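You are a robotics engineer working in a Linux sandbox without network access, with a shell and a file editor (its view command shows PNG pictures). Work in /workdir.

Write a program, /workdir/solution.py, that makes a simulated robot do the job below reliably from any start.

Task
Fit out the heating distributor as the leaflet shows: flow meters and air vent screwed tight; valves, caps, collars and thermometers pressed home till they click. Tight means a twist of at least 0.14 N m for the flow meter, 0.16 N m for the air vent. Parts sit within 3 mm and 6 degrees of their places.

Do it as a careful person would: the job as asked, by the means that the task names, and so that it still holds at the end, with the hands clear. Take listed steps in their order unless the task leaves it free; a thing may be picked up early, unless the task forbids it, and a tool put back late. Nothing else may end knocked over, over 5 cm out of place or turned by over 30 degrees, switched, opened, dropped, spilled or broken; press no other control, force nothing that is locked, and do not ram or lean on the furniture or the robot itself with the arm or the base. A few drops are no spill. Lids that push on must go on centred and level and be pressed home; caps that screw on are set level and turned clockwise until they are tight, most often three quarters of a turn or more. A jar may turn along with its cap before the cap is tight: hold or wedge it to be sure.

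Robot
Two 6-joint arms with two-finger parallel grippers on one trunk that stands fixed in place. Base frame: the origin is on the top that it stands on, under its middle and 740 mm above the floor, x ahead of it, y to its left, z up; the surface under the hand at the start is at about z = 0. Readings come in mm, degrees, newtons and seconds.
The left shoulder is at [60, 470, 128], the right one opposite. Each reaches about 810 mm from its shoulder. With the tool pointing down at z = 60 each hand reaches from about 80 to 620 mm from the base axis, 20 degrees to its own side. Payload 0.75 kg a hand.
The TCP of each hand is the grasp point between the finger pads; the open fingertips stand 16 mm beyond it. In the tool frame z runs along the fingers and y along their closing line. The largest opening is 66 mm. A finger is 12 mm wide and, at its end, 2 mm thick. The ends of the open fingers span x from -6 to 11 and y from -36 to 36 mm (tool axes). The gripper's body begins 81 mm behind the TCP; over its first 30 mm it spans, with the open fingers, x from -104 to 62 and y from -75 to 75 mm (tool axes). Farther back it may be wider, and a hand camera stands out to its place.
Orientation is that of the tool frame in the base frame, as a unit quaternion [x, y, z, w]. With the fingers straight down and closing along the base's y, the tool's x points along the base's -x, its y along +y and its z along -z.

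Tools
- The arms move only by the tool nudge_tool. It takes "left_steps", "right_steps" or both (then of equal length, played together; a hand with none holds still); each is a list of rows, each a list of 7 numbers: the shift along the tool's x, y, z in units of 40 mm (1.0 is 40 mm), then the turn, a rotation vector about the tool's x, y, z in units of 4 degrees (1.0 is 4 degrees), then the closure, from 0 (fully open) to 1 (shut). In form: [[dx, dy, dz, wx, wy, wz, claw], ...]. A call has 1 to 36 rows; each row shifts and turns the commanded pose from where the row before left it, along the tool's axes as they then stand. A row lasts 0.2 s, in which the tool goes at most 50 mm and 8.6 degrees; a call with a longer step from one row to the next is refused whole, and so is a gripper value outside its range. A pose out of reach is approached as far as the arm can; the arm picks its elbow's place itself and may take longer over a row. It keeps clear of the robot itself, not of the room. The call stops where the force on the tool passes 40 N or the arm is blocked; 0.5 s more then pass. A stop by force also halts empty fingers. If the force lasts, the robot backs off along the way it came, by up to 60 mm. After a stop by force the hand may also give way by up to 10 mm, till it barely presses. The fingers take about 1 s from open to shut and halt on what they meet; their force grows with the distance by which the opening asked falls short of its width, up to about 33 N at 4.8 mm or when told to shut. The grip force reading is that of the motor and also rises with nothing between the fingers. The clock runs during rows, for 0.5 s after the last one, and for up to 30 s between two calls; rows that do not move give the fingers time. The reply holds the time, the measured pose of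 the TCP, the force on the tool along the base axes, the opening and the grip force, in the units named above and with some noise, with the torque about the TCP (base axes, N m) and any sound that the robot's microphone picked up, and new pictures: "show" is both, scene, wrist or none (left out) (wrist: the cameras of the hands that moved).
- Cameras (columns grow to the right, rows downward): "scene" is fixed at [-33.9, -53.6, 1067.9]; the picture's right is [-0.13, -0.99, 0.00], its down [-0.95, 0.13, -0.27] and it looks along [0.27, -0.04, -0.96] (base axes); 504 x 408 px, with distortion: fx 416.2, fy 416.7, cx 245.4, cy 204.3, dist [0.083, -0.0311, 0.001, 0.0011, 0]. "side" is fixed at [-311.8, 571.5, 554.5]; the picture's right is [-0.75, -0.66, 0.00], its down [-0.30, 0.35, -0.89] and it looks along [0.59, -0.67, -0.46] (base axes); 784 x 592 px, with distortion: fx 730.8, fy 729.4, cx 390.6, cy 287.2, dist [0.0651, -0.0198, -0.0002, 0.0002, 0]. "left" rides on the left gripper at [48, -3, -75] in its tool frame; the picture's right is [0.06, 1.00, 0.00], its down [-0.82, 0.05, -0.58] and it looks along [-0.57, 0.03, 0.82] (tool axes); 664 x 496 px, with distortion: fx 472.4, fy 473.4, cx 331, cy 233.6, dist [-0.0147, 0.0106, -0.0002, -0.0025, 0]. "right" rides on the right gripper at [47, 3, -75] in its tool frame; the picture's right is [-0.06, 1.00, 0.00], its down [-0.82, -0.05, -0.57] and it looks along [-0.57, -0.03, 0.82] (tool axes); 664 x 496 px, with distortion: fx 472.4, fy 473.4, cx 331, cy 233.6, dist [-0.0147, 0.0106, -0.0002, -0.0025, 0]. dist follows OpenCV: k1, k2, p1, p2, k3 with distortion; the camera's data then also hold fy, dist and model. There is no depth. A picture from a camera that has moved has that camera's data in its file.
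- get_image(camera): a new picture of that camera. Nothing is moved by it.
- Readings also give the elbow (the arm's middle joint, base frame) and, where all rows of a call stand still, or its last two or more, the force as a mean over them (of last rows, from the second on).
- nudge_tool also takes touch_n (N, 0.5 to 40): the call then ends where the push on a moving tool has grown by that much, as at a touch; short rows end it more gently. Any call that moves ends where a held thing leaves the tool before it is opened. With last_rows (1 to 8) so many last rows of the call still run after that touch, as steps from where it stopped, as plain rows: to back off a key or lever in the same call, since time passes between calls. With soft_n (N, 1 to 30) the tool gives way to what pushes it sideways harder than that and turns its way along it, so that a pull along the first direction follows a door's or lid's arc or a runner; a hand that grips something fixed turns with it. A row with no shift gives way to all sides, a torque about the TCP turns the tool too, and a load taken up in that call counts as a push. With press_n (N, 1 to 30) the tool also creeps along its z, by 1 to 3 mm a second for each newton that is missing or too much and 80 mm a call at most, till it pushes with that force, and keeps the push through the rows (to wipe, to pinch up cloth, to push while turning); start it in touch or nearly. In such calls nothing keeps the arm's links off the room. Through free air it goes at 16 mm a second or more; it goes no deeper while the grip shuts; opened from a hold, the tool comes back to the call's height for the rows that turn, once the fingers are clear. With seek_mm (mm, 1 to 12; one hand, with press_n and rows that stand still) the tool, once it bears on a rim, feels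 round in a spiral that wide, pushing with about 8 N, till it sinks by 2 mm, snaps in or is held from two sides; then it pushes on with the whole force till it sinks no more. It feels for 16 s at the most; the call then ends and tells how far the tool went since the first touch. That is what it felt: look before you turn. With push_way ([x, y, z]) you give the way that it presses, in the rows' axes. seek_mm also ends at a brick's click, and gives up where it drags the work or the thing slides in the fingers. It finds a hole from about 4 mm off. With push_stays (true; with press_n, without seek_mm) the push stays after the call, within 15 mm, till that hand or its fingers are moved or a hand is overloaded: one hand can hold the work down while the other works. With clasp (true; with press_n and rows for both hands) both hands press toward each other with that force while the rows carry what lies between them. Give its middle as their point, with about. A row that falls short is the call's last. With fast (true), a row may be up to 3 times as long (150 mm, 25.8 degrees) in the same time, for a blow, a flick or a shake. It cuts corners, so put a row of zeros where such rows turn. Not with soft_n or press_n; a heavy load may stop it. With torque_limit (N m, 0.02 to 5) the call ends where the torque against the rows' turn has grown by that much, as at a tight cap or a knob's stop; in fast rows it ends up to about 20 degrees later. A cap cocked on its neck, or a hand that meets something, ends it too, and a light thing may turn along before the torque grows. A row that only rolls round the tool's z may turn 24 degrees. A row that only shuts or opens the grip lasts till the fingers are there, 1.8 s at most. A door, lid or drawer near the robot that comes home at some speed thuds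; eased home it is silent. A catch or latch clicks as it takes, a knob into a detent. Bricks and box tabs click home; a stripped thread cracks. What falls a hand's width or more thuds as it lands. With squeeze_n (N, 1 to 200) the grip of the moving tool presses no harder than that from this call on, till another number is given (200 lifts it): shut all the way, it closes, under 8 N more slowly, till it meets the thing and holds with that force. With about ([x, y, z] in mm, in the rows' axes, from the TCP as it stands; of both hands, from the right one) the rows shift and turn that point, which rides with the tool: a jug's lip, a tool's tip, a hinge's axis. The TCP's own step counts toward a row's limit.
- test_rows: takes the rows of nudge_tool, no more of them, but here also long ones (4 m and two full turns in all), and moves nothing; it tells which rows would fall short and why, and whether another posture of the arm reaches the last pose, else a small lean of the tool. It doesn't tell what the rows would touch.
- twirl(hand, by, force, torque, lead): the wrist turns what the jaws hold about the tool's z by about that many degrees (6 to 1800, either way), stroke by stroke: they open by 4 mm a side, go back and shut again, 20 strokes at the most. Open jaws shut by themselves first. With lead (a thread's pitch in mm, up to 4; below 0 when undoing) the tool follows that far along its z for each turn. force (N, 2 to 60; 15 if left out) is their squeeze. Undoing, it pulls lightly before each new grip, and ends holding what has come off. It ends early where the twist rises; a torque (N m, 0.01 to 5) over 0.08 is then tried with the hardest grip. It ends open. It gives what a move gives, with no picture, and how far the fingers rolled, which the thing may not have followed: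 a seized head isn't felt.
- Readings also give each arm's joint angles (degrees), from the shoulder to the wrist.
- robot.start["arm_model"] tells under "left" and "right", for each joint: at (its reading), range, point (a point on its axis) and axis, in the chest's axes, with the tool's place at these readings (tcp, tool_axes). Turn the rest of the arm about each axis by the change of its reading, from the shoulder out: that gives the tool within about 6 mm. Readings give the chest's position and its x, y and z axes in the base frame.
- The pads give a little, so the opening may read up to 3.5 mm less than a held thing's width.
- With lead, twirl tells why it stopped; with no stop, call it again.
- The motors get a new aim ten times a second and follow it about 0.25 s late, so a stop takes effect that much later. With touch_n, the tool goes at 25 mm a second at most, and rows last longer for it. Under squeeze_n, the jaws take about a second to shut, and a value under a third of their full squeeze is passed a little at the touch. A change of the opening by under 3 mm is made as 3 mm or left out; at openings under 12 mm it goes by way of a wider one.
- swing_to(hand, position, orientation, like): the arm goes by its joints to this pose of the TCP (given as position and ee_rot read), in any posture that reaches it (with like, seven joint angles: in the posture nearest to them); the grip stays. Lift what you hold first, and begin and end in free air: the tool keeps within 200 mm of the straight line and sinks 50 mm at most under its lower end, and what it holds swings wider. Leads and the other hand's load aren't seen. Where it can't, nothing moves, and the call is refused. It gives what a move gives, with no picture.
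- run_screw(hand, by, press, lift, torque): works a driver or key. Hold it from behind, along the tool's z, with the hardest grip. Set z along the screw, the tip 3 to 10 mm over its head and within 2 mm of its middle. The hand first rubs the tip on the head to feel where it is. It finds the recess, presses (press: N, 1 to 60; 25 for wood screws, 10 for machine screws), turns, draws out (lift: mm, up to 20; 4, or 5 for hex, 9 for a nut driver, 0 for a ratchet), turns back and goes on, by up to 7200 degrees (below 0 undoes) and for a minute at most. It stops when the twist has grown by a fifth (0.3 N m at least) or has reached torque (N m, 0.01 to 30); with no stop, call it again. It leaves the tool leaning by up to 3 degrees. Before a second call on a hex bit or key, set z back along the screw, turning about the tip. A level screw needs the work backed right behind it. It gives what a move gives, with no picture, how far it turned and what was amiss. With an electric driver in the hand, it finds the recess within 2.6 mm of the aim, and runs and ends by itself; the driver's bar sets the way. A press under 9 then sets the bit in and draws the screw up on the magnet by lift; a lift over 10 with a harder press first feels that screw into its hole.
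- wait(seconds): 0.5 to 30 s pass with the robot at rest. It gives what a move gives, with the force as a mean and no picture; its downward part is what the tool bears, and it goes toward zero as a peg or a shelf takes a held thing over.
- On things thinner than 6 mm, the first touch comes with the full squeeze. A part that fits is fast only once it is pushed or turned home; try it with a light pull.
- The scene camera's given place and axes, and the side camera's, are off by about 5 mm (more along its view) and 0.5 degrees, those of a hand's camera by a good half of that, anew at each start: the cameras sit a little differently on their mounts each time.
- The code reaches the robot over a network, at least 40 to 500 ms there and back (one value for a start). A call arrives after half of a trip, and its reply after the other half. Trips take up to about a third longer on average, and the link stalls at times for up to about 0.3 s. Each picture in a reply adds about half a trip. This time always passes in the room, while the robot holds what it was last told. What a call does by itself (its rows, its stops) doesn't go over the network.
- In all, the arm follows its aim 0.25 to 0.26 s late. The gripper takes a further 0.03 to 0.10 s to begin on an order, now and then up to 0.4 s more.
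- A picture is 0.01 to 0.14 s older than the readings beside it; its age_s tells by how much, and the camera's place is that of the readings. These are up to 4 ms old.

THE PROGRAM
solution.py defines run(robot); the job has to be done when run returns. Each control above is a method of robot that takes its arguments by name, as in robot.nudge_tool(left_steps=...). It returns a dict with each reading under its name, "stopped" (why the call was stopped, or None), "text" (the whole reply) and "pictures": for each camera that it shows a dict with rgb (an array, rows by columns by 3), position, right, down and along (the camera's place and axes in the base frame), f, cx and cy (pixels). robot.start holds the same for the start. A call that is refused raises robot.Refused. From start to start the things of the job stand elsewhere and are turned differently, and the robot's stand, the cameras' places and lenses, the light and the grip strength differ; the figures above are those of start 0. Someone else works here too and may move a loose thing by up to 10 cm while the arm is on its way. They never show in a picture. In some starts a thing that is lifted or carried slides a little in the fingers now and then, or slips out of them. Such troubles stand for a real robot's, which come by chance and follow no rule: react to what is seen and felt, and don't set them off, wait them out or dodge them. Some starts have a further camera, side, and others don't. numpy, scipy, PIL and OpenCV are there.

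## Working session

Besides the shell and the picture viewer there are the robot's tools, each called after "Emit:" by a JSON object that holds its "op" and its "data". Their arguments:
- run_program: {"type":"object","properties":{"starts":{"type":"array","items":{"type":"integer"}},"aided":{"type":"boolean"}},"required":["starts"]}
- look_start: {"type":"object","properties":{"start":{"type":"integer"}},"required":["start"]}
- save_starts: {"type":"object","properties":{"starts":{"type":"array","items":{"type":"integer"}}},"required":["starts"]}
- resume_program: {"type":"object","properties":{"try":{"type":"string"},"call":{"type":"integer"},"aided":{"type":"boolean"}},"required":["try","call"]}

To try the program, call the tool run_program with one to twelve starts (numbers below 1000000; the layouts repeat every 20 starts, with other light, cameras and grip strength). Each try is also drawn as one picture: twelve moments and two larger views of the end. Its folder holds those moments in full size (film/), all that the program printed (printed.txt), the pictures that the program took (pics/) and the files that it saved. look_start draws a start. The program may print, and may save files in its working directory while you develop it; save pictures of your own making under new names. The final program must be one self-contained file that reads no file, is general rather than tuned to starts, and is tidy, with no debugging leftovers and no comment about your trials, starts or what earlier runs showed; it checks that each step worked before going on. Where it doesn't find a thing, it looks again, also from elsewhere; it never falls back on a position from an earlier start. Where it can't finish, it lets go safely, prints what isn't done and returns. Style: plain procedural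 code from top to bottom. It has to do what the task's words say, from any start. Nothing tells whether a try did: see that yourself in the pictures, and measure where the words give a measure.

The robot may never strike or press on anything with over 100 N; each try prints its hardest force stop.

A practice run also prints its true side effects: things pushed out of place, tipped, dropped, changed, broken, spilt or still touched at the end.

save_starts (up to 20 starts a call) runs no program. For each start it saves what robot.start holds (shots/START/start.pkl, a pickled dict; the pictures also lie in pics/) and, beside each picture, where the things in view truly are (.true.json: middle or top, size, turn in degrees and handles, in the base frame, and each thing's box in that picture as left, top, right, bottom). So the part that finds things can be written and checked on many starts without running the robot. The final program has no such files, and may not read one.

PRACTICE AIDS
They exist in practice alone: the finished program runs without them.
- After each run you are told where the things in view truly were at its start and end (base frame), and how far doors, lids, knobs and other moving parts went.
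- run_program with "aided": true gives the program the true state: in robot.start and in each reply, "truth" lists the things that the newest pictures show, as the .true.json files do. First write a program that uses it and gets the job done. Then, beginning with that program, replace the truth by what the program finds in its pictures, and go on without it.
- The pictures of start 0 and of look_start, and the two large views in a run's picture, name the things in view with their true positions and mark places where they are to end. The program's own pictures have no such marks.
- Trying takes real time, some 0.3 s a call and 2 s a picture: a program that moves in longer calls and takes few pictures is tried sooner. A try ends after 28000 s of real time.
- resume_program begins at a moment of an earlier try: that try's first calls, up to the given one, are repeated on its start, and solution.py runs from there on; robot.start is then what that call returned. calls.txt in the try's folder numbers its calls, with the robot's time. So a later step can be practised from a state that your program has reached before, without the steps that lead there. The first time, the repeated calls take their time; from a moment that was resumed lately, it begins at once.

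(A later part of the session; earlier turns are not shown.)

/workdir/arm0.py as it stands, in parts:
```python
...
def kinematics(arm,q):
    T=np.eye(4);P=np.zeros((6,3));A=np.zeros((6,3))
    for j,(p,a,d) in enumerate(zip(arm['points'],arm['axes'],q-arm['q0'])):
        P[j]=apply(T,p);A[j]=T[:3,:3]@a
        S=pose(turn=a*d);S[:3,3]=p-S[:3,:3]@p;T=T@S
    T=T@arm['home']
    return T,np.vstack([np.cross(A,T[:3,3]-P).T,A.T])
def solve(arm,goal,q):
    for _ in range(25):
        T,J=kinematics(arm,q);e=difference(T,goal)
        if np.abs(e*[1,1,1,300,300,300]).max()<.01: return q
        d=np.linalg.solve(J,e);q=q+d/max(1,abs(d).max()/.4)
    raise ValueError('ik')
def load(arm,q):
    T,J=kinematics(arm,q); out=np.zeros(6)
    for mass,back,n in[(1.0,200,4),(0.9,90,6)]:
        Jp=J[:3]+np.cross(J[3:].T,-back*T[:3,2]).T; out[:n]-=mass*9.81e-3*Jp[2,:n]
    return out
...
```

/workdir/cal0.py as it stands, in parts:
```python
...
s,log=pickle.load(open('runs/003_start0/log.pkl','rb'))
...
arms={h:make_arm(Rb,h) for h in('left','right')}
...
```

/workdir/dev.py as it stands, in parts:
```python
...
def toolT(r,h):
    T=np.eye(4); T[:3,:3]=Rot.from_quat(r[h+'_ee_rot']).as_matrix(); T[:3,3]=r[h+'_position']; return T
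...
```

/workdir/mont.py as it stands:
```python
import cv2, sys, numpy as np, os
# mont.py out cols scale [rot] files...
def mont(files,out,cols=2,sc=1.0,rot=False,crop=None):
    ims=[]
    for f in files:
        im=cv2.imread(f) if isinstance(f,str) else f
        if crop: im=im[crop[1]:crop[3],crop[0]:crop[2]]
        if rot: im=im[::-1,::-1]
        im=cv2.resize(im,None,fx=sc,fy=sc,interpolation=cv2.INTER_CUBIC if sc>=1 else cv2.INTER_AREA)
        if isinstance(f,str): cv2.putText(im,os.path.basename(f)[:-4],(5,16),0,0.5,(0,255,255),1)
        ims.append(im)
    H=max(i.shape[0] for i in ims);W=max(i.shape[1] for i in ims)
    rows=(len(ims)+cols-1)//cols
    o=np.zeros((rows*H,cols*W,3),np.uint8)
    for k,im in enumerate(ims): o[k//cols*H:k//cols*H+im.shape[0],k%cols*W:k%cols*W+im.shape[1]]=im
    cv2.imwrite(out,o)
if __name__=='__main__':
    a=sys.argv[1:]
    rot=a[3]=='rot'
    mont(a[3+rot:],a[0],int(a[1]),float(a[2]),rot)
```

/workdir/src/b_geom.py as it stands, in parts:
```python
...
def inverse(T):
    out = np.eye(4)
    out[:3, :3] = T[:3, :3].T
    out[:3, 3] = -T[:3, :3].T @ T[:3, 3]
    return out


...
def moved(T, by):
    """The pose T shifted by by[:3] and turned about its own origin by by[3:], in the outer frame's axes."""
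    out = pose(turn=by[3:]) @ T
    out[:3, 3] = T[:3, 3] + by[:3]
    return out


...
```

View /workdir/start0/pics/000_side.png

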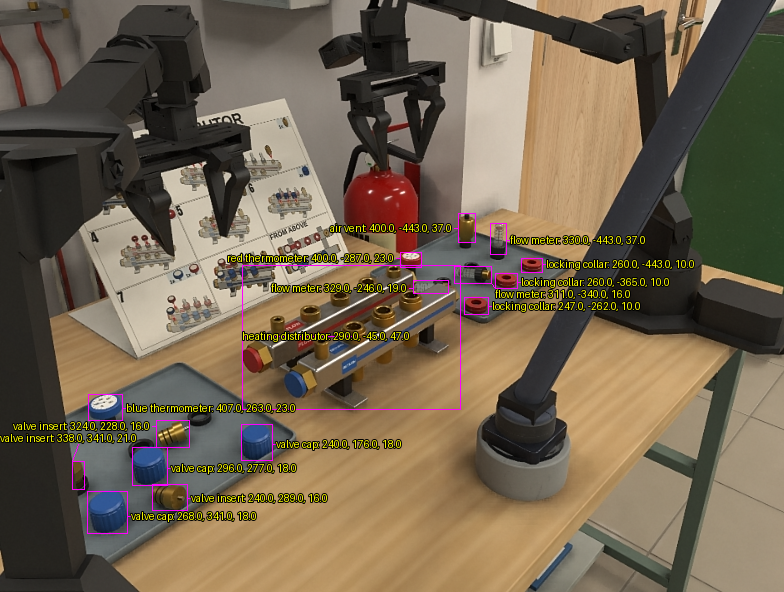

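```bash
cd /workdir; cat ba1.py; cat shots/0/pics/000_scene.true.json | head -c 2500; ls runs/005_start0 runs/005_start0/pics; cat runs/005_start0/calls.txt | head -20
```

```text
from dev import *
from mont import mont
s,log=pickle.load(open('runs/003_start0/log.pkl','rb'))
G=dict(half=39.5,y2=-1.6,pitch=55,yt=107.5,yv=-110.5,zb=72,
 Rz=88.4,Rr=12.8,Ri=9.3,Rsz=84,Rsr=16,Rbr=16, Fz=84,Fr=13,Fi=8.2,Fbr=13, Vz=84,Vr=11,Vi=6.5,Vbr=11,Tz=94,Tr=9.5,Ti=4.7,Tbr=9.5,
 ly0=69,ly1=96,lx=10,lfy0=69,lfy1=96)
A=np.linspace(0,2*np.pi,40,endpoint=False); U=np.c_[np.cos(A),np.sin(A),0*A]; V=np.c_[-np.sin(A),np.cos(A),0*A]
def model(g,eye):
    cyl=[];cir=[]
    for k in(1,0,-1):
        y=g['y2']+k*g['pitch'];x=g['half']
        cyl+=[(-x,y,g['zb'],g['Rsz'],g['Rsr']),(-x,y,g['Rsz'],g['Rz'],g['Rr']),(x,y,g['zb'],g['Fz'],g['Fr'])]
        cir+=[(-x,y,g['Rz'],g['Rr']),(-x,y,g['Rz'],g['Ri']),(-x,y,g['Rsz'],g['Rsr']),(-x,y,g['zb'],g['Rsr']),(x,y,g['Fz'],g['Fr']),(x,y,g['Fz'],g['Fi']),(x,y,g['zb'],g['Fr'])]
    for x,y,t in[(-g['half'],g['yt'],'T'),(g['half'],g['yt'],'T'),(g['half'],g['yv'],'V')]:
        cyl+=[(x,y,g['zb'],g[t+'z'],g[t+'r'])]; cir+=[(x,y,g[t+'z'],g[t+'r']),(x,y,g[t+'z'],g[t+'i']),(x,y,g['zb'],g[t+'r'])]
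    cyl=np.array(cyl);cir=np.array(cir)
    X=[(cir[:,None,:3]+cir[:,None,3:]*U).reshape(-1,3)];T=[np.tile(V,(len(cir),1))]
    for x,y,z0,z1,r in cyl:
        d=eye[:2]-[x,y];D=np.linalg.norm(d);a=np.arctan2(d[1],d[0]);b=np.arccos(min(1,r/D))
        for e in(a+b,a-b):
            z=np.linspace(z0,z1,6)[1:-1]; X.append(np.c_[0*z+x+r*np.cos(e),0*z+y+r*np.sin(e),z]);T.append(np.tile([0,0,1.],(4,1)))
    for x,y0,y1 in[(-g['half'],g['ly0'],g['ly1']),(g['half'],g['lfy0'],g['lfy1'])]:
        c=np.array([[x-g['lx'],y0],[x+g['lx'],y0],[x+g['lx'],y1],[x-g['lx'],y1]]);c=np.c_[c,[g['zb']]*4]
        for a,b in zip(c,np.roll(c,1,0)):
            X.append(a+np.linspace(0,1,12)[1:-1,None]*(b-a));T.append(np.tile((b-a)/np.linalg.norm(b-a),(10,1)))
    return np.vstack(X),np.vstack(T),cyl
M=np.eye(4);M[:3,3]=[290,-45,0]
b0=pickle.load(open('ba0.pkl','rb'))
views=[]
fm={h:cv2.dilate((np.max([cv2.GaussianBlur(undist(r['pictures'][h]).max(2),(0,0),1.5) for hh,r in log if hh==h and h in r['pictures']],0)<95).astype(np.uint8),np.ones((9,9))) for h in('left','right')}
for k,(h,r) in enumerate(log):
    if h not in r['pictures']: continue
    p=r['pictures'][h]; im=undist(p)
    views.append(dict(k=k,h=h,im=im,f=features(im),K=Kof(p),T=np.linalg.inv(M)@b0.get(k,camT(p)),T0=np.linalg.inv(M)@camT(p),ok=k in b0))
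def edges(v,g):
    X,T,cyl=model(g,v['T'][:3,3]); uv=proj(v['K'],v['T'],X); t=proj(v['K'],v['T'],X+0.1*T)-uv; n=t[:,::-1]*[1,-1]/np.linalg.norm(t,axis=1)[:,None]
    ok=~hidden(X,v['T'][:3,3],cyl)&(uv>5).all(1)&(uv<[659,491]).all(1)&(sample(fm[v['h']].astype(np.float32),uv)<.5)
    return X,uv,n,ok
def solve(vs,keys,sig):
    N=len(keys)+6*len(vs);H=np.zeros((N,N));b=np.zeros(N);tot=[]
    for i,v in enumerate(vs):
        X,uv,n,ok=edges(v,G);r,w=match(v['f'],uv[ok],n[ok],sig);w=w/(1+(r/(0.6*sig))**2);tot.append(w.mean())
        J=np.zeros((ok.sum(),N))
        for j,kk in enumerate(keys):
            X2=model({**G,kk:G[kk]+.01},v['T'][:3,3])[0];J[:,j]=((proj(v['K'],v['T'],X2[ok])-uv[ok])*n[ok]).sum(1)/.01
        for j in range(6):
            d=np.zeros(6);d[j]=1e-4;J[:,len(keys)+6*i+j]=((proj(v['K'],v['T']@twist(d),X[ok])-uv[ok])*n[ok]).sum(1)/1e-4
        H+=J.T@(J*w[:,None]);b+=J.T@(w*r)
    d=np.linalg.solve(H+np.eye(N)*.05,b)
    for j,kk in enumerate(keys):G[kk]+=d[j]
    for i,v in enumerate(vs):v['T']=v['T']@twist(d[len(keys)+6*i:][:6])
    return np.round(tot,2)
def draw(v):
    X,uv,n,ok=edges(v,G);im=cv2.resize(v['im'][:,:,::-1],None,fx=2,fy=2,interpolation=cv2.INTER_CUBIC)
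    for u in uv[ok]:cv2.circle(im,tuple(((u*2+.5)*16).astype(int)),16,(0,255,0),-1,cv2.LINE_AA,4)
    return im[:600]
if __name__=='__main__':
    keys=[k for k in G if k not in('pitch','Tz','y2') and 'br' not in k]
    vs=[v for v in views if v['ok']]
    for sig in[4,4,3,3,3,2,2,2,2,1.5,1.5,1.5,1.5]: t=solve(vs,keys,sig)
    print(t,{k:round(v,2) for k,v in G.items()})
    mont([draw(v) for v in vs if v['k'] in(2,3,7,11)],'v/a.png',2,0.75)
    pickle.dump((G,{v['k']:v['T'] for v in vs}),open('ba1.pkl','wb'))
{"time_s": 0.0, "things": [{"name": "heating distributor", "centre": [290.0, -45.0, 47.0], "size": [308.0, 155.0, 94.0], "yaw": -90.0, "tilt": 0, "foot_top_z": [0.0, 94.0], "box": [160, 159, 286, 227]}, {"name": "valve insert", "centre": [338.0, 341.0, 21.0], "size": [24.0, 24.0, 34.0], "yaw": -90.0, "tilt": 0, "foot_top_z": [4.0, 38.0], "box": [68, 188, 79, 198]}, {"name": "valve cap", "centre": [268.0, 341.0, 18.0], "size": [32.0, 32.0, 27.0], "yaw": -90.0, "tilt": 0, "foot_top_z": [4.0, 31.0], "box": [67, 212, 83, 227]}, {"name": "flow meter", "centre": [329.0, -246.0, 19.0], "size": [27.0, 27.0, 62.0], "yaw": -121.0, "tilt": 87, "foot_top_z": [3.0, 34.0], "box": [285, 161, 308, 178]}, {"name": "locking collar", "centre": [247.0, -262.0, 10.0], "size": [33.0, 33.0, 12.0], "yaw": 167.0, "tilt": 0, "foot_top_z": [4.0, 16.0], "box": [301, 192, 314, 206]}, {"name": "valve insert", "centre": [324.0, 228.0, 16.0], "size": [24.0, 24.0, 34.0], "yaw": 68.0, "tilt": 81, "foot_top_z": [1.0, 30.0], "box": [111, 189, 125, 199]}, {"name": "valve cap", "centre": [296.0, 277.0, 18.0], "size": [32.0, 32.0, 27.0], "yaw": 148.0, "tilt": 0, "foot_top_z": [4.0, 31.0], "box": [92, 199, 108, 213]}, {"name": "flow meter", "centre": [311.0, -340.0, 16.0], "size": [27.0, 27.0, 62.0], "yaw":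 -42.0, "tilt": 99, "foot_top_z": [-5.0, 36.0], "box": [326, 163, 340, 183]}, {"name": "locking collar", "centre": [260.0, -365.0, 10.0], "size": [33.0, 33.0, 12.0], "yaw": -90.0, "tilt": 0, "foot_top_z": [4.0, 16.0], "box": [338, 183, 351, 196]}, {"name": "valve insert", "centre": [240.0, 289.0, 16.0], "size": [24.0, 24.0, 34.0], "yaw": 19.0, "tilt": 81, "foot_top_z": [1.0, 30.0], "box": [91, 220, 102, 234]}, {"name": "valve cap", "centre": [240.0, 176.0, 18.0], "size": [32.0, 32.0, 27.0], "yaw": 161.0, "tilt": 0, "foot_top_z": [4.0, 31.0], "box": [133, 215, 148, 229]}, {"name": "flow meter", "centre": [330.0, -443.0, 37.0], "size": [27.0, 27.0, 62.0], "yaw": -90.0, "tilt": 0, "foot_top_z": [6.0, 68.0], "box": [369, 150, 378, 158]}, {"name": "locking collar", "centre": [260.0, -443.0, 10.0], "size": [33.0, 33.0, 12.0], "yaw": -90.0, "tilt": 0, "foot_top_z": [4.0, 16.0]}, {"name": "air vent", "centre": [400.0, -443.0, 37.0], "size": [30.0, 30.0, 61.0], "yaw": -90.0, "tilt": 0, "foot_top_z": [6.0, 67.0], "box": [359, 124, 374, 140]}, {"name": "red thermometer", "centre": [400.0, -287.0, 23.0], "size": [36.0, 36.0, 33.0], "yaw": -90.0, "tilt": 0, "foot_top_z": [6.0, 39.0]}, {"name": "blue thermoruns/005_start0:
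calls.txt
film
film.png
log.pkl
pics
printed.txt
solution.py

runs/005_start0/pics:
000_left.json
000_left.png
000_right.json
000_right.png
000_scene.json
000_scene.png
000_side.json
000_side.png
006_right.json
006_right.png
010_right.json
010_right.png
013_right.json
013_right.png
017_right.json
017_right.png
021_right.json
021_right.png
024_right.json
024_right.png
032_right.json
032_right.png
041_right.json
041_right.png
050_right.json
050_right.png
055_right.json
055_right.png
064_right.json
064_right.png
073_right.json
073_right.png
078_right.json
078_right.png
083_right.json
083_right.png
089_left.json
089_left.png
098_left.json
098_left.png
106_left.json
106_left.png
115_left.json
115_left.png
123_left.json
123_left.png
131_left.json
131_left.png
142_left.json
142_left.png
144_left.json
144_left.png
151_left.json
151_left.png
153_left.json
153_left.png
156_left.json
156_left.png
1 2.6 s nudge_tool
2 5.8 s nudge_tool
3 7.1 s nudge_tool
4 8.4 s nudge_tool
5 8.8 s get_image
6 10.5 s nudge_tool
7 12.0 s nudge_tool
8 12.3 s get_image
9 14.1 s nudge_tool
10 15.6 s nudge_tool
11 16.0 s get_image
12 17.7 s nudge_tool
13 19.2 s nudge_tool
14 19.6 s get_image
15 21.3 s nudge_tool
16 22.7 s nudge_tool
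17 23.1 s get_image
18 24.8 s nudge_tool
19 26.3 s nudge_tool
20 26.7 s get_image
```

```bash
cd /workdir; P=runs/005_start0/pics; python mont.py v/a.png 3 0.8 $P/032_right.png $P/050_right.png $P/055_right.png $P/078_right.png $P/106_left.png $P/131_left.png
```

```text
(no output)
```

View /workdir/v/a.png

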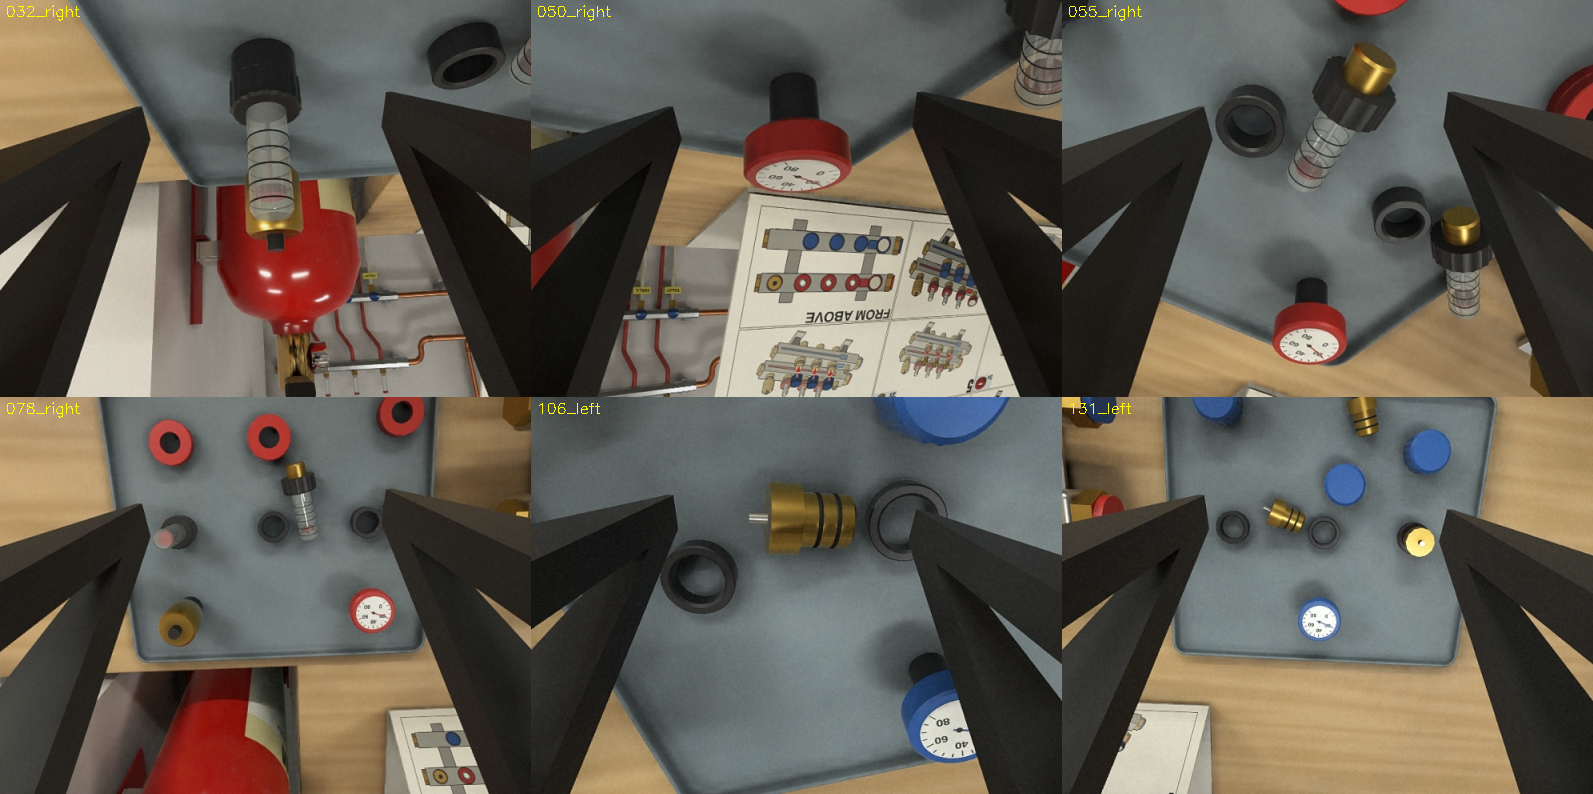

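```bash
cd /workdir; cat > an2.py <<'E'
import pickle,numpy as np
np.set_printoptions(suppress=True,linewidth=220,precision=2,formatter={'float':lambda x:f'{x:6.2f}'})
s,shots,LOG=pickle.load(open('runs/005_start0/log.pkl','rb'))
for h in('left','right'):
    m=s['arm_model'][h]
    for k in m: print(k,np.round(m[k],3).tolist())
D=np.degrees
for l in LOG[:46]:
    print(l['side'][0],'dq',D(l['q']-l['q0']),'c-q',D(l['cmd']-l['q']),'err',D(l['aim']-l['q'])[[0,1,2,4]],l['load'][1:3])
print(LOG[3]['r']['text'])
E
python an2.py
```

```text
at [50.15, 7.33, 0.01, 75.51, -0.02, 97.88, 50.02]
range [[-175.0, 175.0], [-104.0, 70.0], [0.0, 0.0], [2.0, 178.0], [-175.0, 175.0], [-105.0, 126.0], [-175.0, 175.0]]
point [[60.0, 470.0, -48.0], [60.0, 470.0, 0.0], [60.0, 470.0, 0.0], [122.4, 395.3, 290.0], [249.5, 243.0, 314.9], [313.1, 166.8, 327.4], [312.3, 167.8, 222.7]]
axis [[0.0, 0.0, -1.0], [0.768, 0.641, 0.0], [0.0, 0.0, 0.0], [0.768, 0.641, 0.0], [-0.636, 0.762, -0.125], [0.768, 0.641, 0.0], [0.008, -0.01, 1.0]]Traceback (most recent call last):
  File "/workdir/an2.py", line 6, in <module>
    for k in m: print(k,np.round(m[k],3).tolist())
                        ~~~~~~~~^^^^^^^^
    return _wrapfunc(a, 'round', decimals=decimals, out=out)
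    return _wrapit(obj, method, *args, **kwds)
    result = getattr(arr, method)(*args, **kwds)
numpy._core._exceptions._UFuncOutputCastingError: Cannot cast ufunc 'multiply' output from dtype('float64') to dtype('bool') with casting rule 'same_kind'
```

```bash
cd /workdir; sed -i 's/for k in m: print(k,np.round(m\[k\],3).tolist())/print({k:v for k,v in m.items() if k not in("range",)})/' an2.py; python an2.py
```

```text
{'at': [50.15, 7.33, 0.01, 75.51, -0.02, 97.88, 50.02], 'point': [[60.0, 470.0, -48.0], [60.0, 470.0, 0.0], [60.0, 470.0, 0.0], [122.4, 395.3, 290.0], [249.5, 243.0, 314.9], [313.1, 166.8, 327.4], [312.3, 167.8, 222.7]], 'axis': [[0.0, 0.0, -1.0], [0.7677, 0.6408, 0.0], [0.0, 0.0, 0.0], [0.7677, 0.6408, 0.0], [-0.6358, 0.7617, -0.1247], [0.7676, 0.6409, 0.0004], [0.0077, -0.0098, 0.9999]], 'slides': [False, False, False, False, False, False, False], 'tcp': [311.7, 168.8, 127.7], 'tool_axes': [[-1.0, 0.0013, 0.0069], [0.0014, 1.0, 0.0098], [-0.0069, 0.0098, -0.9999]]}
{'at': [60.19, 16.4, 0.0, 57.06, -0.02, 107.3, 60.06], 'point': [[60.0, -470.0, -48.0], [60.0, -470.0, 0.0], [60.0, -470.0, 0.0], [130.5, -346.9, 271.0], [225.8, -180.6, 328.0], [273.5, -97.4, 356.4], [272.8, -98.6, 251.7]], 'axis': [[0.0, 0.0, 1.0], [-0.8677, 0.4971, 0.0], [0.0, 0.0, 0.0], [-0.8677, 0.4971, 0.0], [0.4765, 0.8318, 0.2847], [-0.8677, 0.4971, -0.0003], [-0.0063, -0.0116, -0.9999]], 'slides': [False, False, False, False, False, False, False], 'tcp': [272.3, -99.7, 156.7], 'tool_axes': [[-1.0, -0.0014, 0.0056], [-0.0015, 0.9999, -0.0116], [-0.0055, -0.0116, -0.9999]]}
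l dq [-12.80 -30.46  43.07  -0.22 -15.01 -15.42] c-q [  0.09  -0.27   0.05  -0.44  -0.02   0.03] err [  0.09   0.12  -0.37   0.18] [  4.42   5.59]
r dq [-23.19 -28.61  52.37  -3.55 -25.92 -25.91] c-q [  0.31  -0.67   0.24  -0.76   0.00   0.21] err [  0.23  -0.12  -0.18   0.18] [  5.47   5.57]
r dq [  0.19  -0.13 -11.58  -0.11  11.53   0.01] c-q [  0.41  -0.33  -0.71  -0.46   0.39   0.64] err [ -0.19  -0.08   0.31  -0.04] [  5.45   5.60]
r dq [-20.86 -22.48  63.83 -23.15 -73.44  -1.67] c-q [ -0.40  -0.67   0.28  -1.13   0.13   0.25] err [ -1.05  -0.42   0.04  -0.36] [  2.71   5.03]
r dq [ -1.44  -0.60   0.30   2.50  -0.97  -3.32] c-q [ -0.01  -0.49   0.02  -1.92   0.72   1.26] err [  0.39   0.18  -0.26   0.61] [  2.69   5.06]
r dq [  0.04  -9.03  -8.86   8.79  17.66  -9.95] c-q [  0.59  -0.34  -0.85  -1.69   0.62   1.21] err [ -0.04  -0.15   0.02  -0.27] [  2.70   5.86]
r dq [ 15.89  33.14 -10.66 -38.15   2.48  74.55] c-q [  0.31   0.74  -0.35  -0.54   0.51   0.90] err [  0.10   0.29   0.38  -0.41] [  4.49   4.54]
r dq [  0.02  -0.02   0.16  -0.46  -0.35   0.43] c-q [  0.40   1.06   0.71   0.41   0.03   1.32] err [  0.08   0.31   0.22  -0.06] [  4.49   4.54]
r dq [ -0.05   0.00   0.07  -0.08  -0.08   0.06] c-q [  0.53   1.38   0.86   1.26   0.03   1.65] err [  0.13   0.31   0.15   0.01] [  4.48   4.54]
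r dq [ -0.03  -0.00   0.02   0.15  -0.02  -0.14] c-q [  0.70   1.69   0.98   1.96   0.09   2.12] err [  0.16   0.31   0.13   0.03] [  4.48   4.53]
r dq [ -0.03   0.01   0.01   0.36   0.24  -0.30] c-q [  0.91   2.00   1.08   2.32  -0.19   2.88] err [  0.19   0.30   0.12  -0.21] [  4.48   4.53]
r dq [ -0.08  -7.02  -5.19  12.60   9.73 -11.79] c-q [  0.17  -0.50  -0.94  -0.51   1.06  -0.02] err [  0.08  -0.89  -1.41   0.63] [  4.43   5.18]
r dq [ -1.70  13.69   4.19  47.12 -41.47 -94.88] c-q [ -0.04   0.74   0.41  -4.68  -0.25   4.17] err [  0.35   0.30   0.38  -0.73] [  4.99   4.38]
r dq [  0.61   0.44   0.21  -1.86  -0.42   1.76] c-q [ -0.02   0.60   0.58  -1.47  -0.58   1.03] err [ -0.26  -0.14   0.17  -0.32] [  4.98   4.33]
r dq [ -0.35   0.02   0.41   7.24  -0.93  -7.18] c-q [ -0.20  -0.86   0.34  -4.75   0.03   4.31] err [  0.09  -0.16  -0.24   0.62] [  4.96   4.30]
r dq [ -0.01  -0.04  -0.29  -2.55   1.06   2.48] c-q [  0.19  -0.97  -0.45  -5.04   0.01   4.64] err [  0.10  -0.12   0.04  -0.44] [  4.97   4.32]
r dq [  0.01  -0.14  -0.03   0.18  -0.23   0.02] c-q [  0.27  -0.94   0.46  -6.94  -0.60   6.42] err [  0.09   0.02   0.07  -0.21] [  4.98   4.33]
r dq [  0.18  -9.39  -4.84  -8.02  13.66   8.07] c-q [  0.26  -0.81  -0.85  -2.68   0.61   2.41] err [ -0.18   0.24  -0.53   0.73] [  4.95   5.24]
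r dq [ -0.54   6.06  -5.41  -5.12  34.16  -5.71] c-q [  0.02   0.71  -0.54  -0.75   0.56   0.03] err [ -0.11   0.26   0.31  -0.12] [  4.97   4.66]
r dq [ -0.02   0.35   0.21   0.23  -0.03  -1.01] c-q [ -0.08   0.61   0.41  -0.52   0.08   0.28] err [ -0.09  -0.09   0.10  -0.09] [  4.97   4.62]
r dq [ -0.32  -5.73  -6.92   0.30  13.10  -0.72] c-q [  0.42  -0.78  -0.56  -0.79   0.25   0.99] err [  0.32  -0.16  -0.07  -0.23] [  4.98   5.20]
r dq [-11.18  16.38  -1.48  17.80  -2.96  60.44] c-q [  0.03   0.45  -0.42  -0.74  -0.29   0.85] err [ -0.04   0.11   0.13   0.08] [  5.69   4.30]
r dq [ -0.06   0.07   0.16  -0.21  -0.10   0.01] c-q [  0.04   0.49   0.39  -0.82   0.31   0.57] err [  0.02   0.04  -0.03   0.19] [  5.68   4.29]
r dq [  0.03   0.17  -0.01  -0.07   0.16   0.10] c-q [  0.04   0.37   0.26  -0.56   0.33   0.34] err [ -0.01  -0.12  -0.02   0.03] [  5.69   4.27]
r dq [  0.03  -0.06   0.02   0.29   0.28  -0.09] c-q [  0.06  -1.01   0.22  -0.68  -0.03   0.21] err [ -0.04  -0.06  -0.04  -0.25] [  5.68   4.27]
r dq [  0.02  -0.06   0.03  -0.21  -0.25  -0.14] c-q [  0.08  -1.01  -0.50  -0.79  -0.34   0.23] err [ -0.06   0.00  -0.07   0.00] [  5.68   4.28]
r dq [  0.06  -5.82  -5.81  -1.29  11.33   3.50] c-q [  0.18  -1.31  -0.47  -0.68   0.11   0.55] err [ -0.05  -0.29   0.00   0.05] [  5.70   4.87]
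r dq [ 44.19 -16.11  34.89 -46.06 -50.80   4.73] c-q [  0.03  -0.55   0.37   0.83   0.09  -1.50] err [ -0.30   0.01  -0.10   0.02] [  3.63   4.39]
r dq [ -0.58   0.03  -0.08   2.83  -0.07  -3.65] c-q [  0.05  -0.36  -0.49   0.31   0.26  -0.49] err [  0.28  -0.02  -0.01   0.09] [  3.63   4.39]
r dq [  0.44  -0.12  -0.12  -0.94   0.08   1.16] c-q [  0.17  -0.21  -0.20   0.41   0.51  -0.41] err [ -0.16   0.10   0.11   0.01] [  3.64   4.41]
r dq [ -0.12   0.02   0.15   0.55  -0.05   0.08] c-q [ -0.14   0.56   0.32   0.33   0.49  -0.70] err [ -0.04   0.08  -0.04   0.06] [  3.62   4.39]
r dq [  0.14   0.08  -0.06  -0.90   0.39   0.34] c-q [ -0.22   0.57   0.25   0.77   0.18  -1.19] err [ -0.17   0.00   0.02  -0.34] [  3.63   4.39]
r dq [ -0.14  -9.58  -6.77   9.88  15.18 -11.70] c-q [ -0.10  -0.51  -0.73   0.40   0.42  -0.74] err [  0.14  -0.12  -0.22   0.23] [  3.63   5.32]
r dq [-41.12  23.49 -50.35  24.89  65.95 -21.50] c-q [  0.28   0.83  -0.89  -0.40   0.61   0.30] err [  0.08   0.08   0.10   0.08] [  5.92   5.30]
r dq [ -0.11   0.24   0.02  -0.07   0.36  -0.12] c-q [  0.74   0.65   0.04  -0.84   0.32   0.81] err [  0.19  -0.17   0.08  -0.29] [  5.93   5.29]
r dq [  0.07   1.38 -12.95   0.45  11.64   1.57] c-q [  0.79   0.47  -0.53  -0.45   0.25   0.82] err [ -0.07  -0.39   0.31  -0.07] [  5.98   5.20]
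r dq [ 16.69 -19.50  55.44 -56.27 -78.98  55.91] c-q [  0.70  -0.68   0.41  -1.31   0.32   0.89] err [  0.03  -0.09   0.06  -0.18] [  4.40   5.55]
r dq [  0.04  -0.11   0.23  -0.77  -0.36   0.54] c-q [  0.61  -0.66   0.24  -0.88   0.50   0.54] err [ -0.01   0.02  -0.17   0.17] [  4.39   5.56]
r dq [  0.84  10.42 -29.32  49.43  42.68 -41.15] c-q [  0.41   0.82  -0.63  -0.15   0.41   0.12] err [ -0.38   0.23  -0.19   0.04] [  5.44   5.58]
l dq [ -0.05   0.56 -12.04  -0.09  11.54   0.06] c-q [  0.04   0.94  -0.78   0.06   0.57  -0.19] err [  0.05  -0.52   0.52  -0.07] [  4.43   5.59]
l dq [  7.90   8.39  45.01 -56.94 -67.61  56.11] c-q [  0.32   0.73   0.48  -0.19  -0.18  -0.11] err [  0.14   0.28   0.16  -0.12] [  3.87   4.20]
l dq [  0.26   0.12   0.45  -2.29  -0.35   2.07] c-q [  0.20   0.88   0.19   0.82   0.05  -1.02] err [ -0.12   0.16  -0.29   0.23] [  3.85   4.17]
l dq [  0.05 -10.43  -6.60  20.54  11.44 -24.31] c-q [  0.10  -0.31  -0.43  -0.26   0.35   0.15] err [ -0.05  -0.31   0.29  -0.16] [  3.87   5.22]
l dq [ -6.85  24.14  -4.86 -45.06 -27.75  27.22] c-q [  0.01   0.81  -0.27  -1.44  -0.05   1.25] err [  0.16   0.05   0.17  -0.10] [  5.22   4.18]
l dq [  0.44   0.14   0.37  -2.08   0.17   2.38] c-q [  0.00   0.72   0.36  -0.55  -0.31   0.09] err [ -0.28  -0.09  -0.21  -0.26] [  5.19   4.14]
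l dq [ -0.46  -0.06  -0.13  -1.21  -0.55   0.78] c-q [ -0.08  -0.55  -0.55   1.78  -0.02  -2.03] err [  0.18  -0.03  -0.08   0.29] [  5.20   4.16]
time_s: 36.6
left_position: [251.9, 325.6, 199.3]
left_ee_rot: [0.024, 1.0, -0.006, 0.017]
left_contact_force: [2.1, -0.9, -0.1]
left_moment: [-0.04, 0.03, 0.03]
left_finger_gap: 65.9
left_grasp_force: 0.0
left_joint angles: [37.4, -23.5, 0.0, 118.9, -0.5, 82.8, 34.8]
left_elbow: [7.9, 510.1, 427.0]
right_position: [290.0, -434.4, 67.1]
right_ee_rot: [-0.056, 0.948, -0.01, 0.314]
right_contact_force: [11.3, 3.0, 1.2]
right_moment: [-0.07, 0.31, -0.14]
right_finger_gap: 65.5
right_grasp_force: 0.1
right_joint angles: [16.2, -35.2, 0.0, 162.1, -26.7, 19.4, 32.0]
right_elbow: [-59.0, -505.0, 406.9]
right joints allow a turn about the tool's z of: [140.0, -140.0]
chest position: [0.0, 0.1, 128.0]
chest axes: [[1.0, 0.0, 0.0], [0.0, 1.0, 0.0], [0.0, 0.0, 1.0]]
```

```bash
cd /workdir; cat > an2.py <<'E'
from cal0 import *
s,shots,LOG=pickle.load(open('runs/005_start0/log.pkl','rb'))
D=np.degrees
import matplotlib
E
python -c "import matplotlib" ; cat > an2.py <<'E'
from cal0 import *
s,shots,LOG=pickle.load(open('runs/005_start0/log.pkl','rb'))
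D=np.degrees
for h in('right','left'):
    a=arms[h];L=[l for l in LOG if l['side']==h]
    C0=toolT(s,h)
    tau=[];
    for l in L:
        T,J=kinematics(a,l['q']);r=l['r'];F=np.r_[np.array(r.get(h+'_mean force',r[h+'_contact_force']))*1e-3,r[h+'_moment']];tau.append(-J.T@F)
    tau=np.array(tau);g=np.array([l['load'] for l in L]);Cs=[kinematics(a,l['cmd'])[0] for l in L]
    def dev(x):
        E=moved(C0,np.r_[x[:3],np.radians(x[3:6])])@inverse(C0)
        return D(np.array([solve(a,E@C,l['q'])-l['q'] for C,l in zip(Cs,L)]))
    def res(x):
        return ((dev(x)-tau*x[6:12]-g*x[12:18])/[.05,.05,.05,.5,.1,.5]).ravel()
    o=least_squares(res,np.zeros(18),loss='soft_l1');print(h,o.x.reshape(3,6),np.sqrt((o.fun.reshape(-1,6)**2).mean(0))*[.05,.05,.05,.5,.1,.5])
    print(moved(C0,np.r_[o.x[:3],np.radians(o.x[3:6])]).round(4).tolist())
    if h=='right':
      for l,t,d in zip(L,tau,dev(o.x)): print('dq',D(l['q']-l['q0']),'tau',t,'dev',d,l['load'][1:3])
print(L[0]['r'].keys())
E
python an2.py
```

```text
right [[  0.02  -1.30   9.01   1.15  -0.77  -0.08]
 [  0.11   0.27   0.14   0.83  -0.00   2.66]
 [-24103.53  -0.11  -0.09  -0.91  -0.50 -10957.52]] [  0.24   0.60   0.19   0.76   0.30   0.75]
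[[-1.0, -0.0006, 0.0075, 272.0204], [-0.0006, 1.0, 0.0081, -100.9966], [-0.0075, 0.0081, -0.9999, 293.7116], [0.0, 0.0, 0.0, 1.0]]
dq [-23.19 -28.61  52.37  -3.55 -25.92 -25.91] tau [ -0.04   0.27   4.54   0.03   2.50  -0.05] dev [ -0.04  -1.45  -0.03  -0.30  -0.29  -0.10] [  5.47   5.57]
dq [  0.19  -0.13 -11.58  -0.11  11.53   0.01] tau [  0.10  -1.91  -3.04  -0.06  -0.40   0.01] dev [ -0.04  -1.17  -0.92   0.00   0.10   0.33] [  5.45   5.60]
dq [-20.86 -22.48  63.83 -23.15 -73.44  -1.67] tau [ -0.15   0.67   4.09   0.16   1.56  -0.08] dev [ -0.42  -0.73   0.12  -0.24  -0.83   0.12] [  2.71   5.03]
dq [ -1.44  -0.60   0.30   2.50  -0.97  -3.32] tau [ -0.50   0.52   3.89   0.16   1.61   0.02] dev [ -0.03  -0.54  -0.14  -0.92  -0.24   1.02] [  2.69   5.06]
dq [  0.04  -9.03  -8.86   8.79  17.66  -9.95] tau [ -0.09  -2.02  -2.78  -0.21  -0.26  -0.00] dev [  0.07  -0.64  -0.89  -0.33  -0.25   0.43] [  2.70   5.86]
dq [ 15.89  33.14 -10.66 -38.15   2.48  74.55] tau [  1.80   0.36  -2.91  -0.25  -1.86   0.09] dev [  0.22   0.18  -0.72  -0.14  -0.01   0.95] [  4.49   4.54]
dq [  0.02  -0.02   0.16  -0.46  -0.35   0.43] tau [  0.15   3.66   4.35   1.58  -0.39   0.43] dev [  0.31   0.51   0.33   0.80  -0.48   1.36] [  4.49   4.54]
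dq [ -0.05   0.00   0.07  -0.08  -0.08   0.06] tau [  0.16   4.76   5.63   2.00  -0.76   0.56] dev [  0.46   0.82   0.48   1.66  -0.48   1.68] [  4.48   4.54]
dq [ -0.03  -0.00   0.02   0.15  -0.02  -0.14] tau [  0.80   6.19   7.22   2.81  -0.75   0.81] dev [  0.63   1.14   0.59   2.37  -0.43   2.13] [  4.48   4.53]
dq [ -0.03   0.01   0.01   0.36   0.24  -0.30] tau [  2.11   7.11   7.90   3.50  -1.41   0.96] dev [  0.84   1.45   0.70   2.74  -0.69   2.88] [  4.48   4.53]
dq [ -0.08  -7.02  -5.19  12.60   9.73 -11.79] tau [ -0.42  -2.83  -3.10  -0.91   0.25   0.03] dev [ -0.08  -1.08  -1.22  -0.00   0.49  -0.10] [  4.43   5.18]
dq [ -1.70  13.69   4.19  47.12 -41.47 -94.88] tau [  0.28   2.51   2.89  -0.04   0.91  -0.04] dev [ -0.06   0.17  -0.00  -0.16  -0.47   0.09] [  4.99   4.38]
dq [  0.61   0.44   0.21  -1.86  -0.42   1.76] tau [  0.86   2.80   3.15  -0.01   1.02  -0.05] dev [ -0.04   0.03   0.16   3.56  -0.79  -3.57] [  4.98   4.33]
dq [ -0.35   0.02   0.41   7.24  -0.93  -7.18] tau [ -0.66  -0.52   3.10  -0.02   1.06   0.03] dev [ -0.23  -1.42  -0.06   0.82  -0.16  -0.81] [  4.96   4.30]
dq [ -0.01  -0.04  -0.29  -2.55   1.06   2.48] tau [ -0.41  -3.62  -3.38  -0.09  -1.08  -0.08] dev [  0.14  -1.54  -0.86  -0.48  -0.21   0.52] [  4.97   4.32]
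dq [  0.01  -0.14  -0.03   0.18  -0.23   0.02] tau [ -0.02  -0.75   2.90  -0.01   1.04   0.01] dev [  0.24  -1.51   0.05  -1.80  -0.83   1.72] [  4.98   4.33]
dq [  0.18  -9.39  -4.84  -8.02  13.66   8.07] tau [ -0.19  -3.39  -3.42  -0.03  -0.89  -0.01] dev [  0.06  -1.39  -1.17  -1.06   0.26   1.18] [  4.95   5.24]
dq [ -0.54   6.06  -5.41  -5.12  34.16  -5.71] tau [ -0.01  -0.75  -3.92  -0.27  -1.73  -0.05] dev [ -0.14   0.10  -0.91   0.02   0.28  -0.46] [  4.97   4.66]
dq [ -0.02   0.35   0.21   0.23  -0.03  -1.01] tau [ -0.51   1.51   1.90  -0.14   0.05   0.02] dev [ -0.23   0.00   0.03   0.26  -0.20  -0.23] [  4.97   4.62]
dq [ -0.32  -5.73  -6.92   0.30  13.10  -0.72] tau [ -0.42  -2.17  -2.40  -0.33   0.21  -0.02] dev [  0.11  -1.43  -0.84  -0.10  -0.08   0.54] [  4.98   5.20]
dq [-11.18  16.38  -1.48  17.80  -2.96  60.44] tau [ -0.97  -0.82  -4.36   0.19  -2.66   0.08] dev [ -0.08  -0.11  -0.81   0.22  -0.29   0.23] [  5.69   4.30]
dq [ -0.06   0.07   0.16  -0.21  -0.10   0.01] tau [  0.31   1.91   2.08  -0.18   0.48   0.01] dev [ -0.05  -0.06  -0.00   0.13   0.30  -0.06] [  5.68   4.29]
dq [  0.03   0.17  -0.01  -0.07   0.16   0.10] tau [ -0.01   1.19   0.98  -0.09   0.24   0.02] dev [ -0.05  -0.19  -0.13   0.39   0.33  -0.28] [  5.69   4.27]
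dq [  0.03  -0.06   0.02   0.29   0.28  -0.09] tau [  0.13  -0.77   0.75   0.06   1.26  -0.02] dev [ -0.06  -1.56  -0.16   0.28  -0.04  -0.41] [  5.68   4.27]
dq [  0.02  -0.06   0.03  -0.21  -0.25  -0.14] tau [  0.00  -2.11  -2.40   0.19  -0.51  -0.10] dev [ -0.05  -1.56  -0.87   0.17  -0.36  -0.40] [  5.68   4.28]
dq [  0.06  -5.82  -5.81  -1.29  11.33   3.50] tau [ -0.27  -2.09  -1.56   0.07   0.75   0.02] dev [ -0.12  -1.88  -0.78   0.18   0.03  -0.04] [  5.70   4.87]
dq [ 44.19 -16.11  34.89 -46.06 -50.80   4.73] tau [ -0.09   0.23   3.86   0.38   1.48  -0.04] dev [ -0.12  -1.05   0.01  -0.01  -0.33  -0.73] [  3.63   4.39]
dq [ -0.58   0.03  -0.08   2.83  -0.07  -3.65] tau [ -0.22  -2.31  -2.92  -0.34  -0.66   0.02] dev [ -0.09  -0.87  -0.85  -0.45  -0.17   0.21] [  3.63   4.39]
dq [  0.44  -0.12  -0.12  -0.94   0.08   1.16] tau [  0.37  -1.06  -0.27  -0.02   0.27  -0.08] dev [  0.02  -0.72  -0.56  -0.38   0.09   0.31] [  3.64   4.41]
dq [ -0.12   0.02   0.15   0.55  -0.05   0.08] tau [ -0.49   1.39   2.73   0.23   1.03   0.06] dev [ -0.29   0.06  -0.05  -0.43   0.07  -0.01] [  3.62   4.39]
dq [  0.14   0.08  -0.06  -0.90   0.39   0.34] tau [  0.45   0.84   0.17   0.05  -0.10  -0.06] dev [ -0.37   0.06  -0.12  -0.00  -0.23  -0.49] [  3.63   4.39]
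dq [ -0.14  -9.58  -6.77   9.88  15.18 -11.70] tau [  0.36  -2.57  -3.31  -0.17  -0.39   0.02] dev [ -0.20  -1.09  -0.98   0.00  -0.09  -0.37] [  3.63   5.32]
dq [-41.12  23.49 -50.35  24.89  65.95 -21.50] tau [ -0.16  -0.47  -4.00   0.17  -1.60  -0.04] dev [ -0.27   0.15  -1.14   0.26   0.44  -0.21] [  5.92   5.30]
dq [ -0.11   0.24   0.02  -0.07   0.36  -0.12] tau [  0.13   1.23   0.97  -0.06  -0.14   0.01] dev [  0.21  -0.02  -0.22  -0.19   0.15   0.31] [  5.93   5.29]
dq [  0.07   1.38 -12.95   0.45  11.64   1.57] tau [ -0.26  -0.32  -3.81   0.03  -1.49   0.01] dev [  0.11  -0.25  -0.76   0.21   0.09   0.31] [  5.98   5.20]
dq [ 16.69 -19.50  55.44 -56.27 -78.98  55.91] tau [ -1.09  -0.05   4.23   0.71   1.88  -0.05] dev [  0.46  -1.29   0.15  -1.18  -0.21   1.15] [  4.40   5.55]
dq [  0.04  -0.11   0.23  -0.77  -0.36   0.54] tau [ -0.79  -0.11   3.57   0.67   1.47  -0.01] dev [  0.36  -1.26  -0.02  -0.76  -0.03   0.81] [  4.39   5.56]
dq [  0.84  10.42 -29.32  49.43  42.68 -41.15] tau [  0.37  -0.92  -4.06   0.09  -1.74  -0.04] dev [  0.07   0.04  -0.91   0.29   0.13  -0.17] [  5.44   5.58]
dq [ 23.79  36.67 -47.44   0.68  11.34  23.55] tau [  0.26  -2.02  -6.02  -0.00  -4.07   0.05] dev [  0.33  -0.37  -0.66  -0.26  -0.14   0.42] [  8.89   5.59]
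dq [  0.17  -1.02   1.77  -0.26  -1.49 -89.30] tau [ -0.42   0.43   4.28  -0.06   3.42  -0.05] dev [  0.11  -2.28  -0.39  -0.09   0.03  -0.23] [  8.83   5.61]
dq [ -0.06   0.34  -1.24   0.45   1.08  89.08] tau [ -0.37  -0.56  -2.98  -0.12  -2.31   0.04] dev [  0.04  -0.25  -0.84  -0.17   0.06   0.43] [  8.85   5.60]
dq [  0.04   0.03   0.83  -0.60  -0.95  90.72] tau [ -0.13   1.01   3.99  -0.01   2.88   0.06] dev [  0.01  -1.99  -0.32   0.02   0.12   0.22] [  8.86   5.61]
left [[ -0.69   1.27  10.84  -1.19  -1.24   0.12]
 [  0.07   0.30   0.12   0.04  -0.07   1.12]
 [376.74  -0.17  -0.11  -0.50  -0.20 161.54]] [  0.15   0.58   0.15   0.76   0.25   0.80]
[[-0.9999, 0.0, 0.0137, 311.0104], [-0.0001, 0.9999, -0.0108, 169.968], [-0.0137, -0.0108, -0.9998, 266.4424], [0.0, 0.0, 0.0, 1.0]]
dict_keys(['stopped', 'text', 'time_s', 'left_position', 'left_ee_rot', 'left_contact_force', 'left_moment', 'left_finger_gap', 'left_grasp_force', 'left_joint angles', 'left_elbow', 'right_position', 'right_ee_rot', 'right_contact_force', 'right_moment', 'right_finger_gap', 'right_grasp_force', 'right_joint angles', 'right_elbow', "left joints allow a turn about the tool's z of", 'chest position', 'chest axes', 'truth'])Traceback (most recent call last):
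  File "<string>", line 1, in <module>
    import matplotlib
ModuleNotFoundError: No module named 'matplotlib'
```

```bash
cd /workdir; python mont.py v/a.png 3 1.05 shots/{1,2,5,8,11,16}/pics/000_scene.png; python - <<'E'
import json,glob,numpy as np
for i in range(20):
    T={}
    for f in glob.glob(f'shots/{i}/pics/*.true.json'):
        for t in json.load(open(f))['things']: T[(t['name'],tuple(t['centre']))]=t
    m=[t for t in T.values() if t['name'].startswith('heat')][0];c=np.array(m['centre'][:2]);a=np.radians(m['yaw']+90);R=np.array([[np.cos(a),-np.sin(a)],[np.sin(a),np.cos(a)]])
    sp=[min(np.hypot(np.linalg.norm(c+R@[40,y]-[60,s*470]),177) for s in(1,-1)) for y in(56,0,-56)]
    print(i,c,m['yaw'],np.round(sp),[(t['name'][:7],int(t['centre'][0]),int(t['centre'][1]),int(t['yaw']),t['tilt']) for t in T.values() if t['tilt']>5],set(t['name'] for t in T.values())-{'heating distributor','flow meter','valve insert','valve cap','locking collar','air vent','red thermometer','blue thermometer'})
E
```

```text
0 [290. -45.] -90.0 [561. 534. 490.] [('flow me', 329, -246, -121, 87), ('valve i', 324, 228, 68, 81), ('flow me', 311, -340, -42, 99), ('valve i', 240, 289, 19, 81)] set()
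1 [309.  40.] -89.0 [504. 547. 568.] [('flow me', 313, -173, -64, 99), ('valve i', 359, 309, 6, 81), ('flow me', 364, -269, -115, 99), ('valve i', 339, 247, 158, 81)] set()
2 [316.  10.] -91.0 [532. 575. 545.] [('flow me', 351, -204, -87, 87), ('valve i', 307, 342, -118, 81), ('flow me', 351, -296, -26, 99), ('valve i', 324, 285, 88, 87)] set()
3 [301.  -5.] -88.0 [533. 573. 529.] [('flow me', 234, -238, 29, 99), ('valve i', 368, 263, 35, 81), ('flow me', 352, -342, 49, 99), ('valve i', 319, 350, 41, 81)] set()
4 [298.   0.] -84.0 [523. 571. 536.] [('valve i', 355, 372, -74, 81), ('flow me', 367, -308, -54, 99), ('valve i', 309, 258, 141, 81)] set()
5 [320.   0.] -90.0 [541. 585. 541.] [('valve i', 363, 203, 71, 81), ('flow me', 373, -300, 16, 99), ('valve i', 364, 253, 163, 81)] set()
6 [293. -49.] -89.0 [565. 533. 490.] [('flow me', 335, -324, -58, 99), ('valve i', 349, 280, -23, 81), ('valve i', 333, 148, -171, 81)] set()
7 [320.   0.] -90.0 [541. 585. 541.] [('flow me', 315, -219, -55, 99), ('valve i', 291, 211, 125, 81), ('flow me', 271, -322, -123, 99), ('valve i', 358, 208, 5, 81)] set()
8 [300.  -2.] -84.0 [526. 573. 535.] [('flow me', 303, -214, -83, 99), ('valve i', 370, 233, 92, 81), ('flow me', 330, -264, -63, 99), ('valve i', 354, 258, -35, 81)] set()
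9 [320.   0.] -90.0 [541. 585. 541.] [('flow me', 314, -197, -120, 87), ('valve i', 239, 306, 1, 81), ('flow me', 271, -343, 52, 99), ('valve i', 354, 236, -57, 81)] set()
10 [292.  -3.] -87.0 [525. 570. 527.] [('valve i', 362, 278, -58, 81), ('flow me', 314, -332, 8, 99), ('valve i', 367, 227, 72, 81)] set()
11 [320.   0.] -90.0 [541. 585. 541.] [('flow me', 281, -310, 123, 99)] set()
12 [316. -55.] -91.0 [583. 539. 497.] [('flow me', 316, -266, -57, 99), ('valve i', 315, 162, -102, 81), ('flow me', 303, -323, 172, 99), ('valve i', 273, 206, 66, 81)] set()
13 [315.  55.] -89.0 [496. 539. 583.] [('flow me', 370, -248, 115, 99), ('valve i', 253, 311, 135, 81), ('flow me', 304, -233, -141, 99), ('valve i', 315, 393, 165, 81)] set()
14 [294.  -9.] -88.0 [532. 566. 522.] [('valve i', 375, 240, -73, 81), ('flow me', 307, -287, -154, 99), ('valve i', 227, 217, 119, 81)] set()
15 [306.   4.] -89.0 [529. 574. 538.] [('flow me', 312, -253, 139, 99), ('valve i', 359, 303, 3, 81), ('flow me', 364, -346, 132, 99), ('valve i', 393, 254, -12, 81)] set()
16 [300.  10.] -90.0 [522. 567. 538.] [('flow me', 346, -270, -133, 99), ('valve i', 266, 212, 108, 81), ('flow me', 336, -188, 152, 87), ('valve i', 310, 210, 92, 81)] set()
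17 [306. -56.] -87.0 [575. 535. 494.] [('flow me', 345, -320, 172, 99), ('valve i', 317, 170, -20, 81), ('valve i', 344, 238, -96, 81)] set()
18 [309.   7.] -87.0 [526. 572. 544.] [('flow me', 371, -343, 18, 99), ('valve i', 376, 249, 29, 81), ('flow me', 318, -353, -61, 99), ('valve i', 283, 279, -78, 81)] set()
19 [290.  42.] -92.0 [495. 537. 557.] [('flow me', 341, -216, -128, 99), ('valve i', 316, 346, 122, 81), ('valve i', 360, 309, -41, 81)] set()
```

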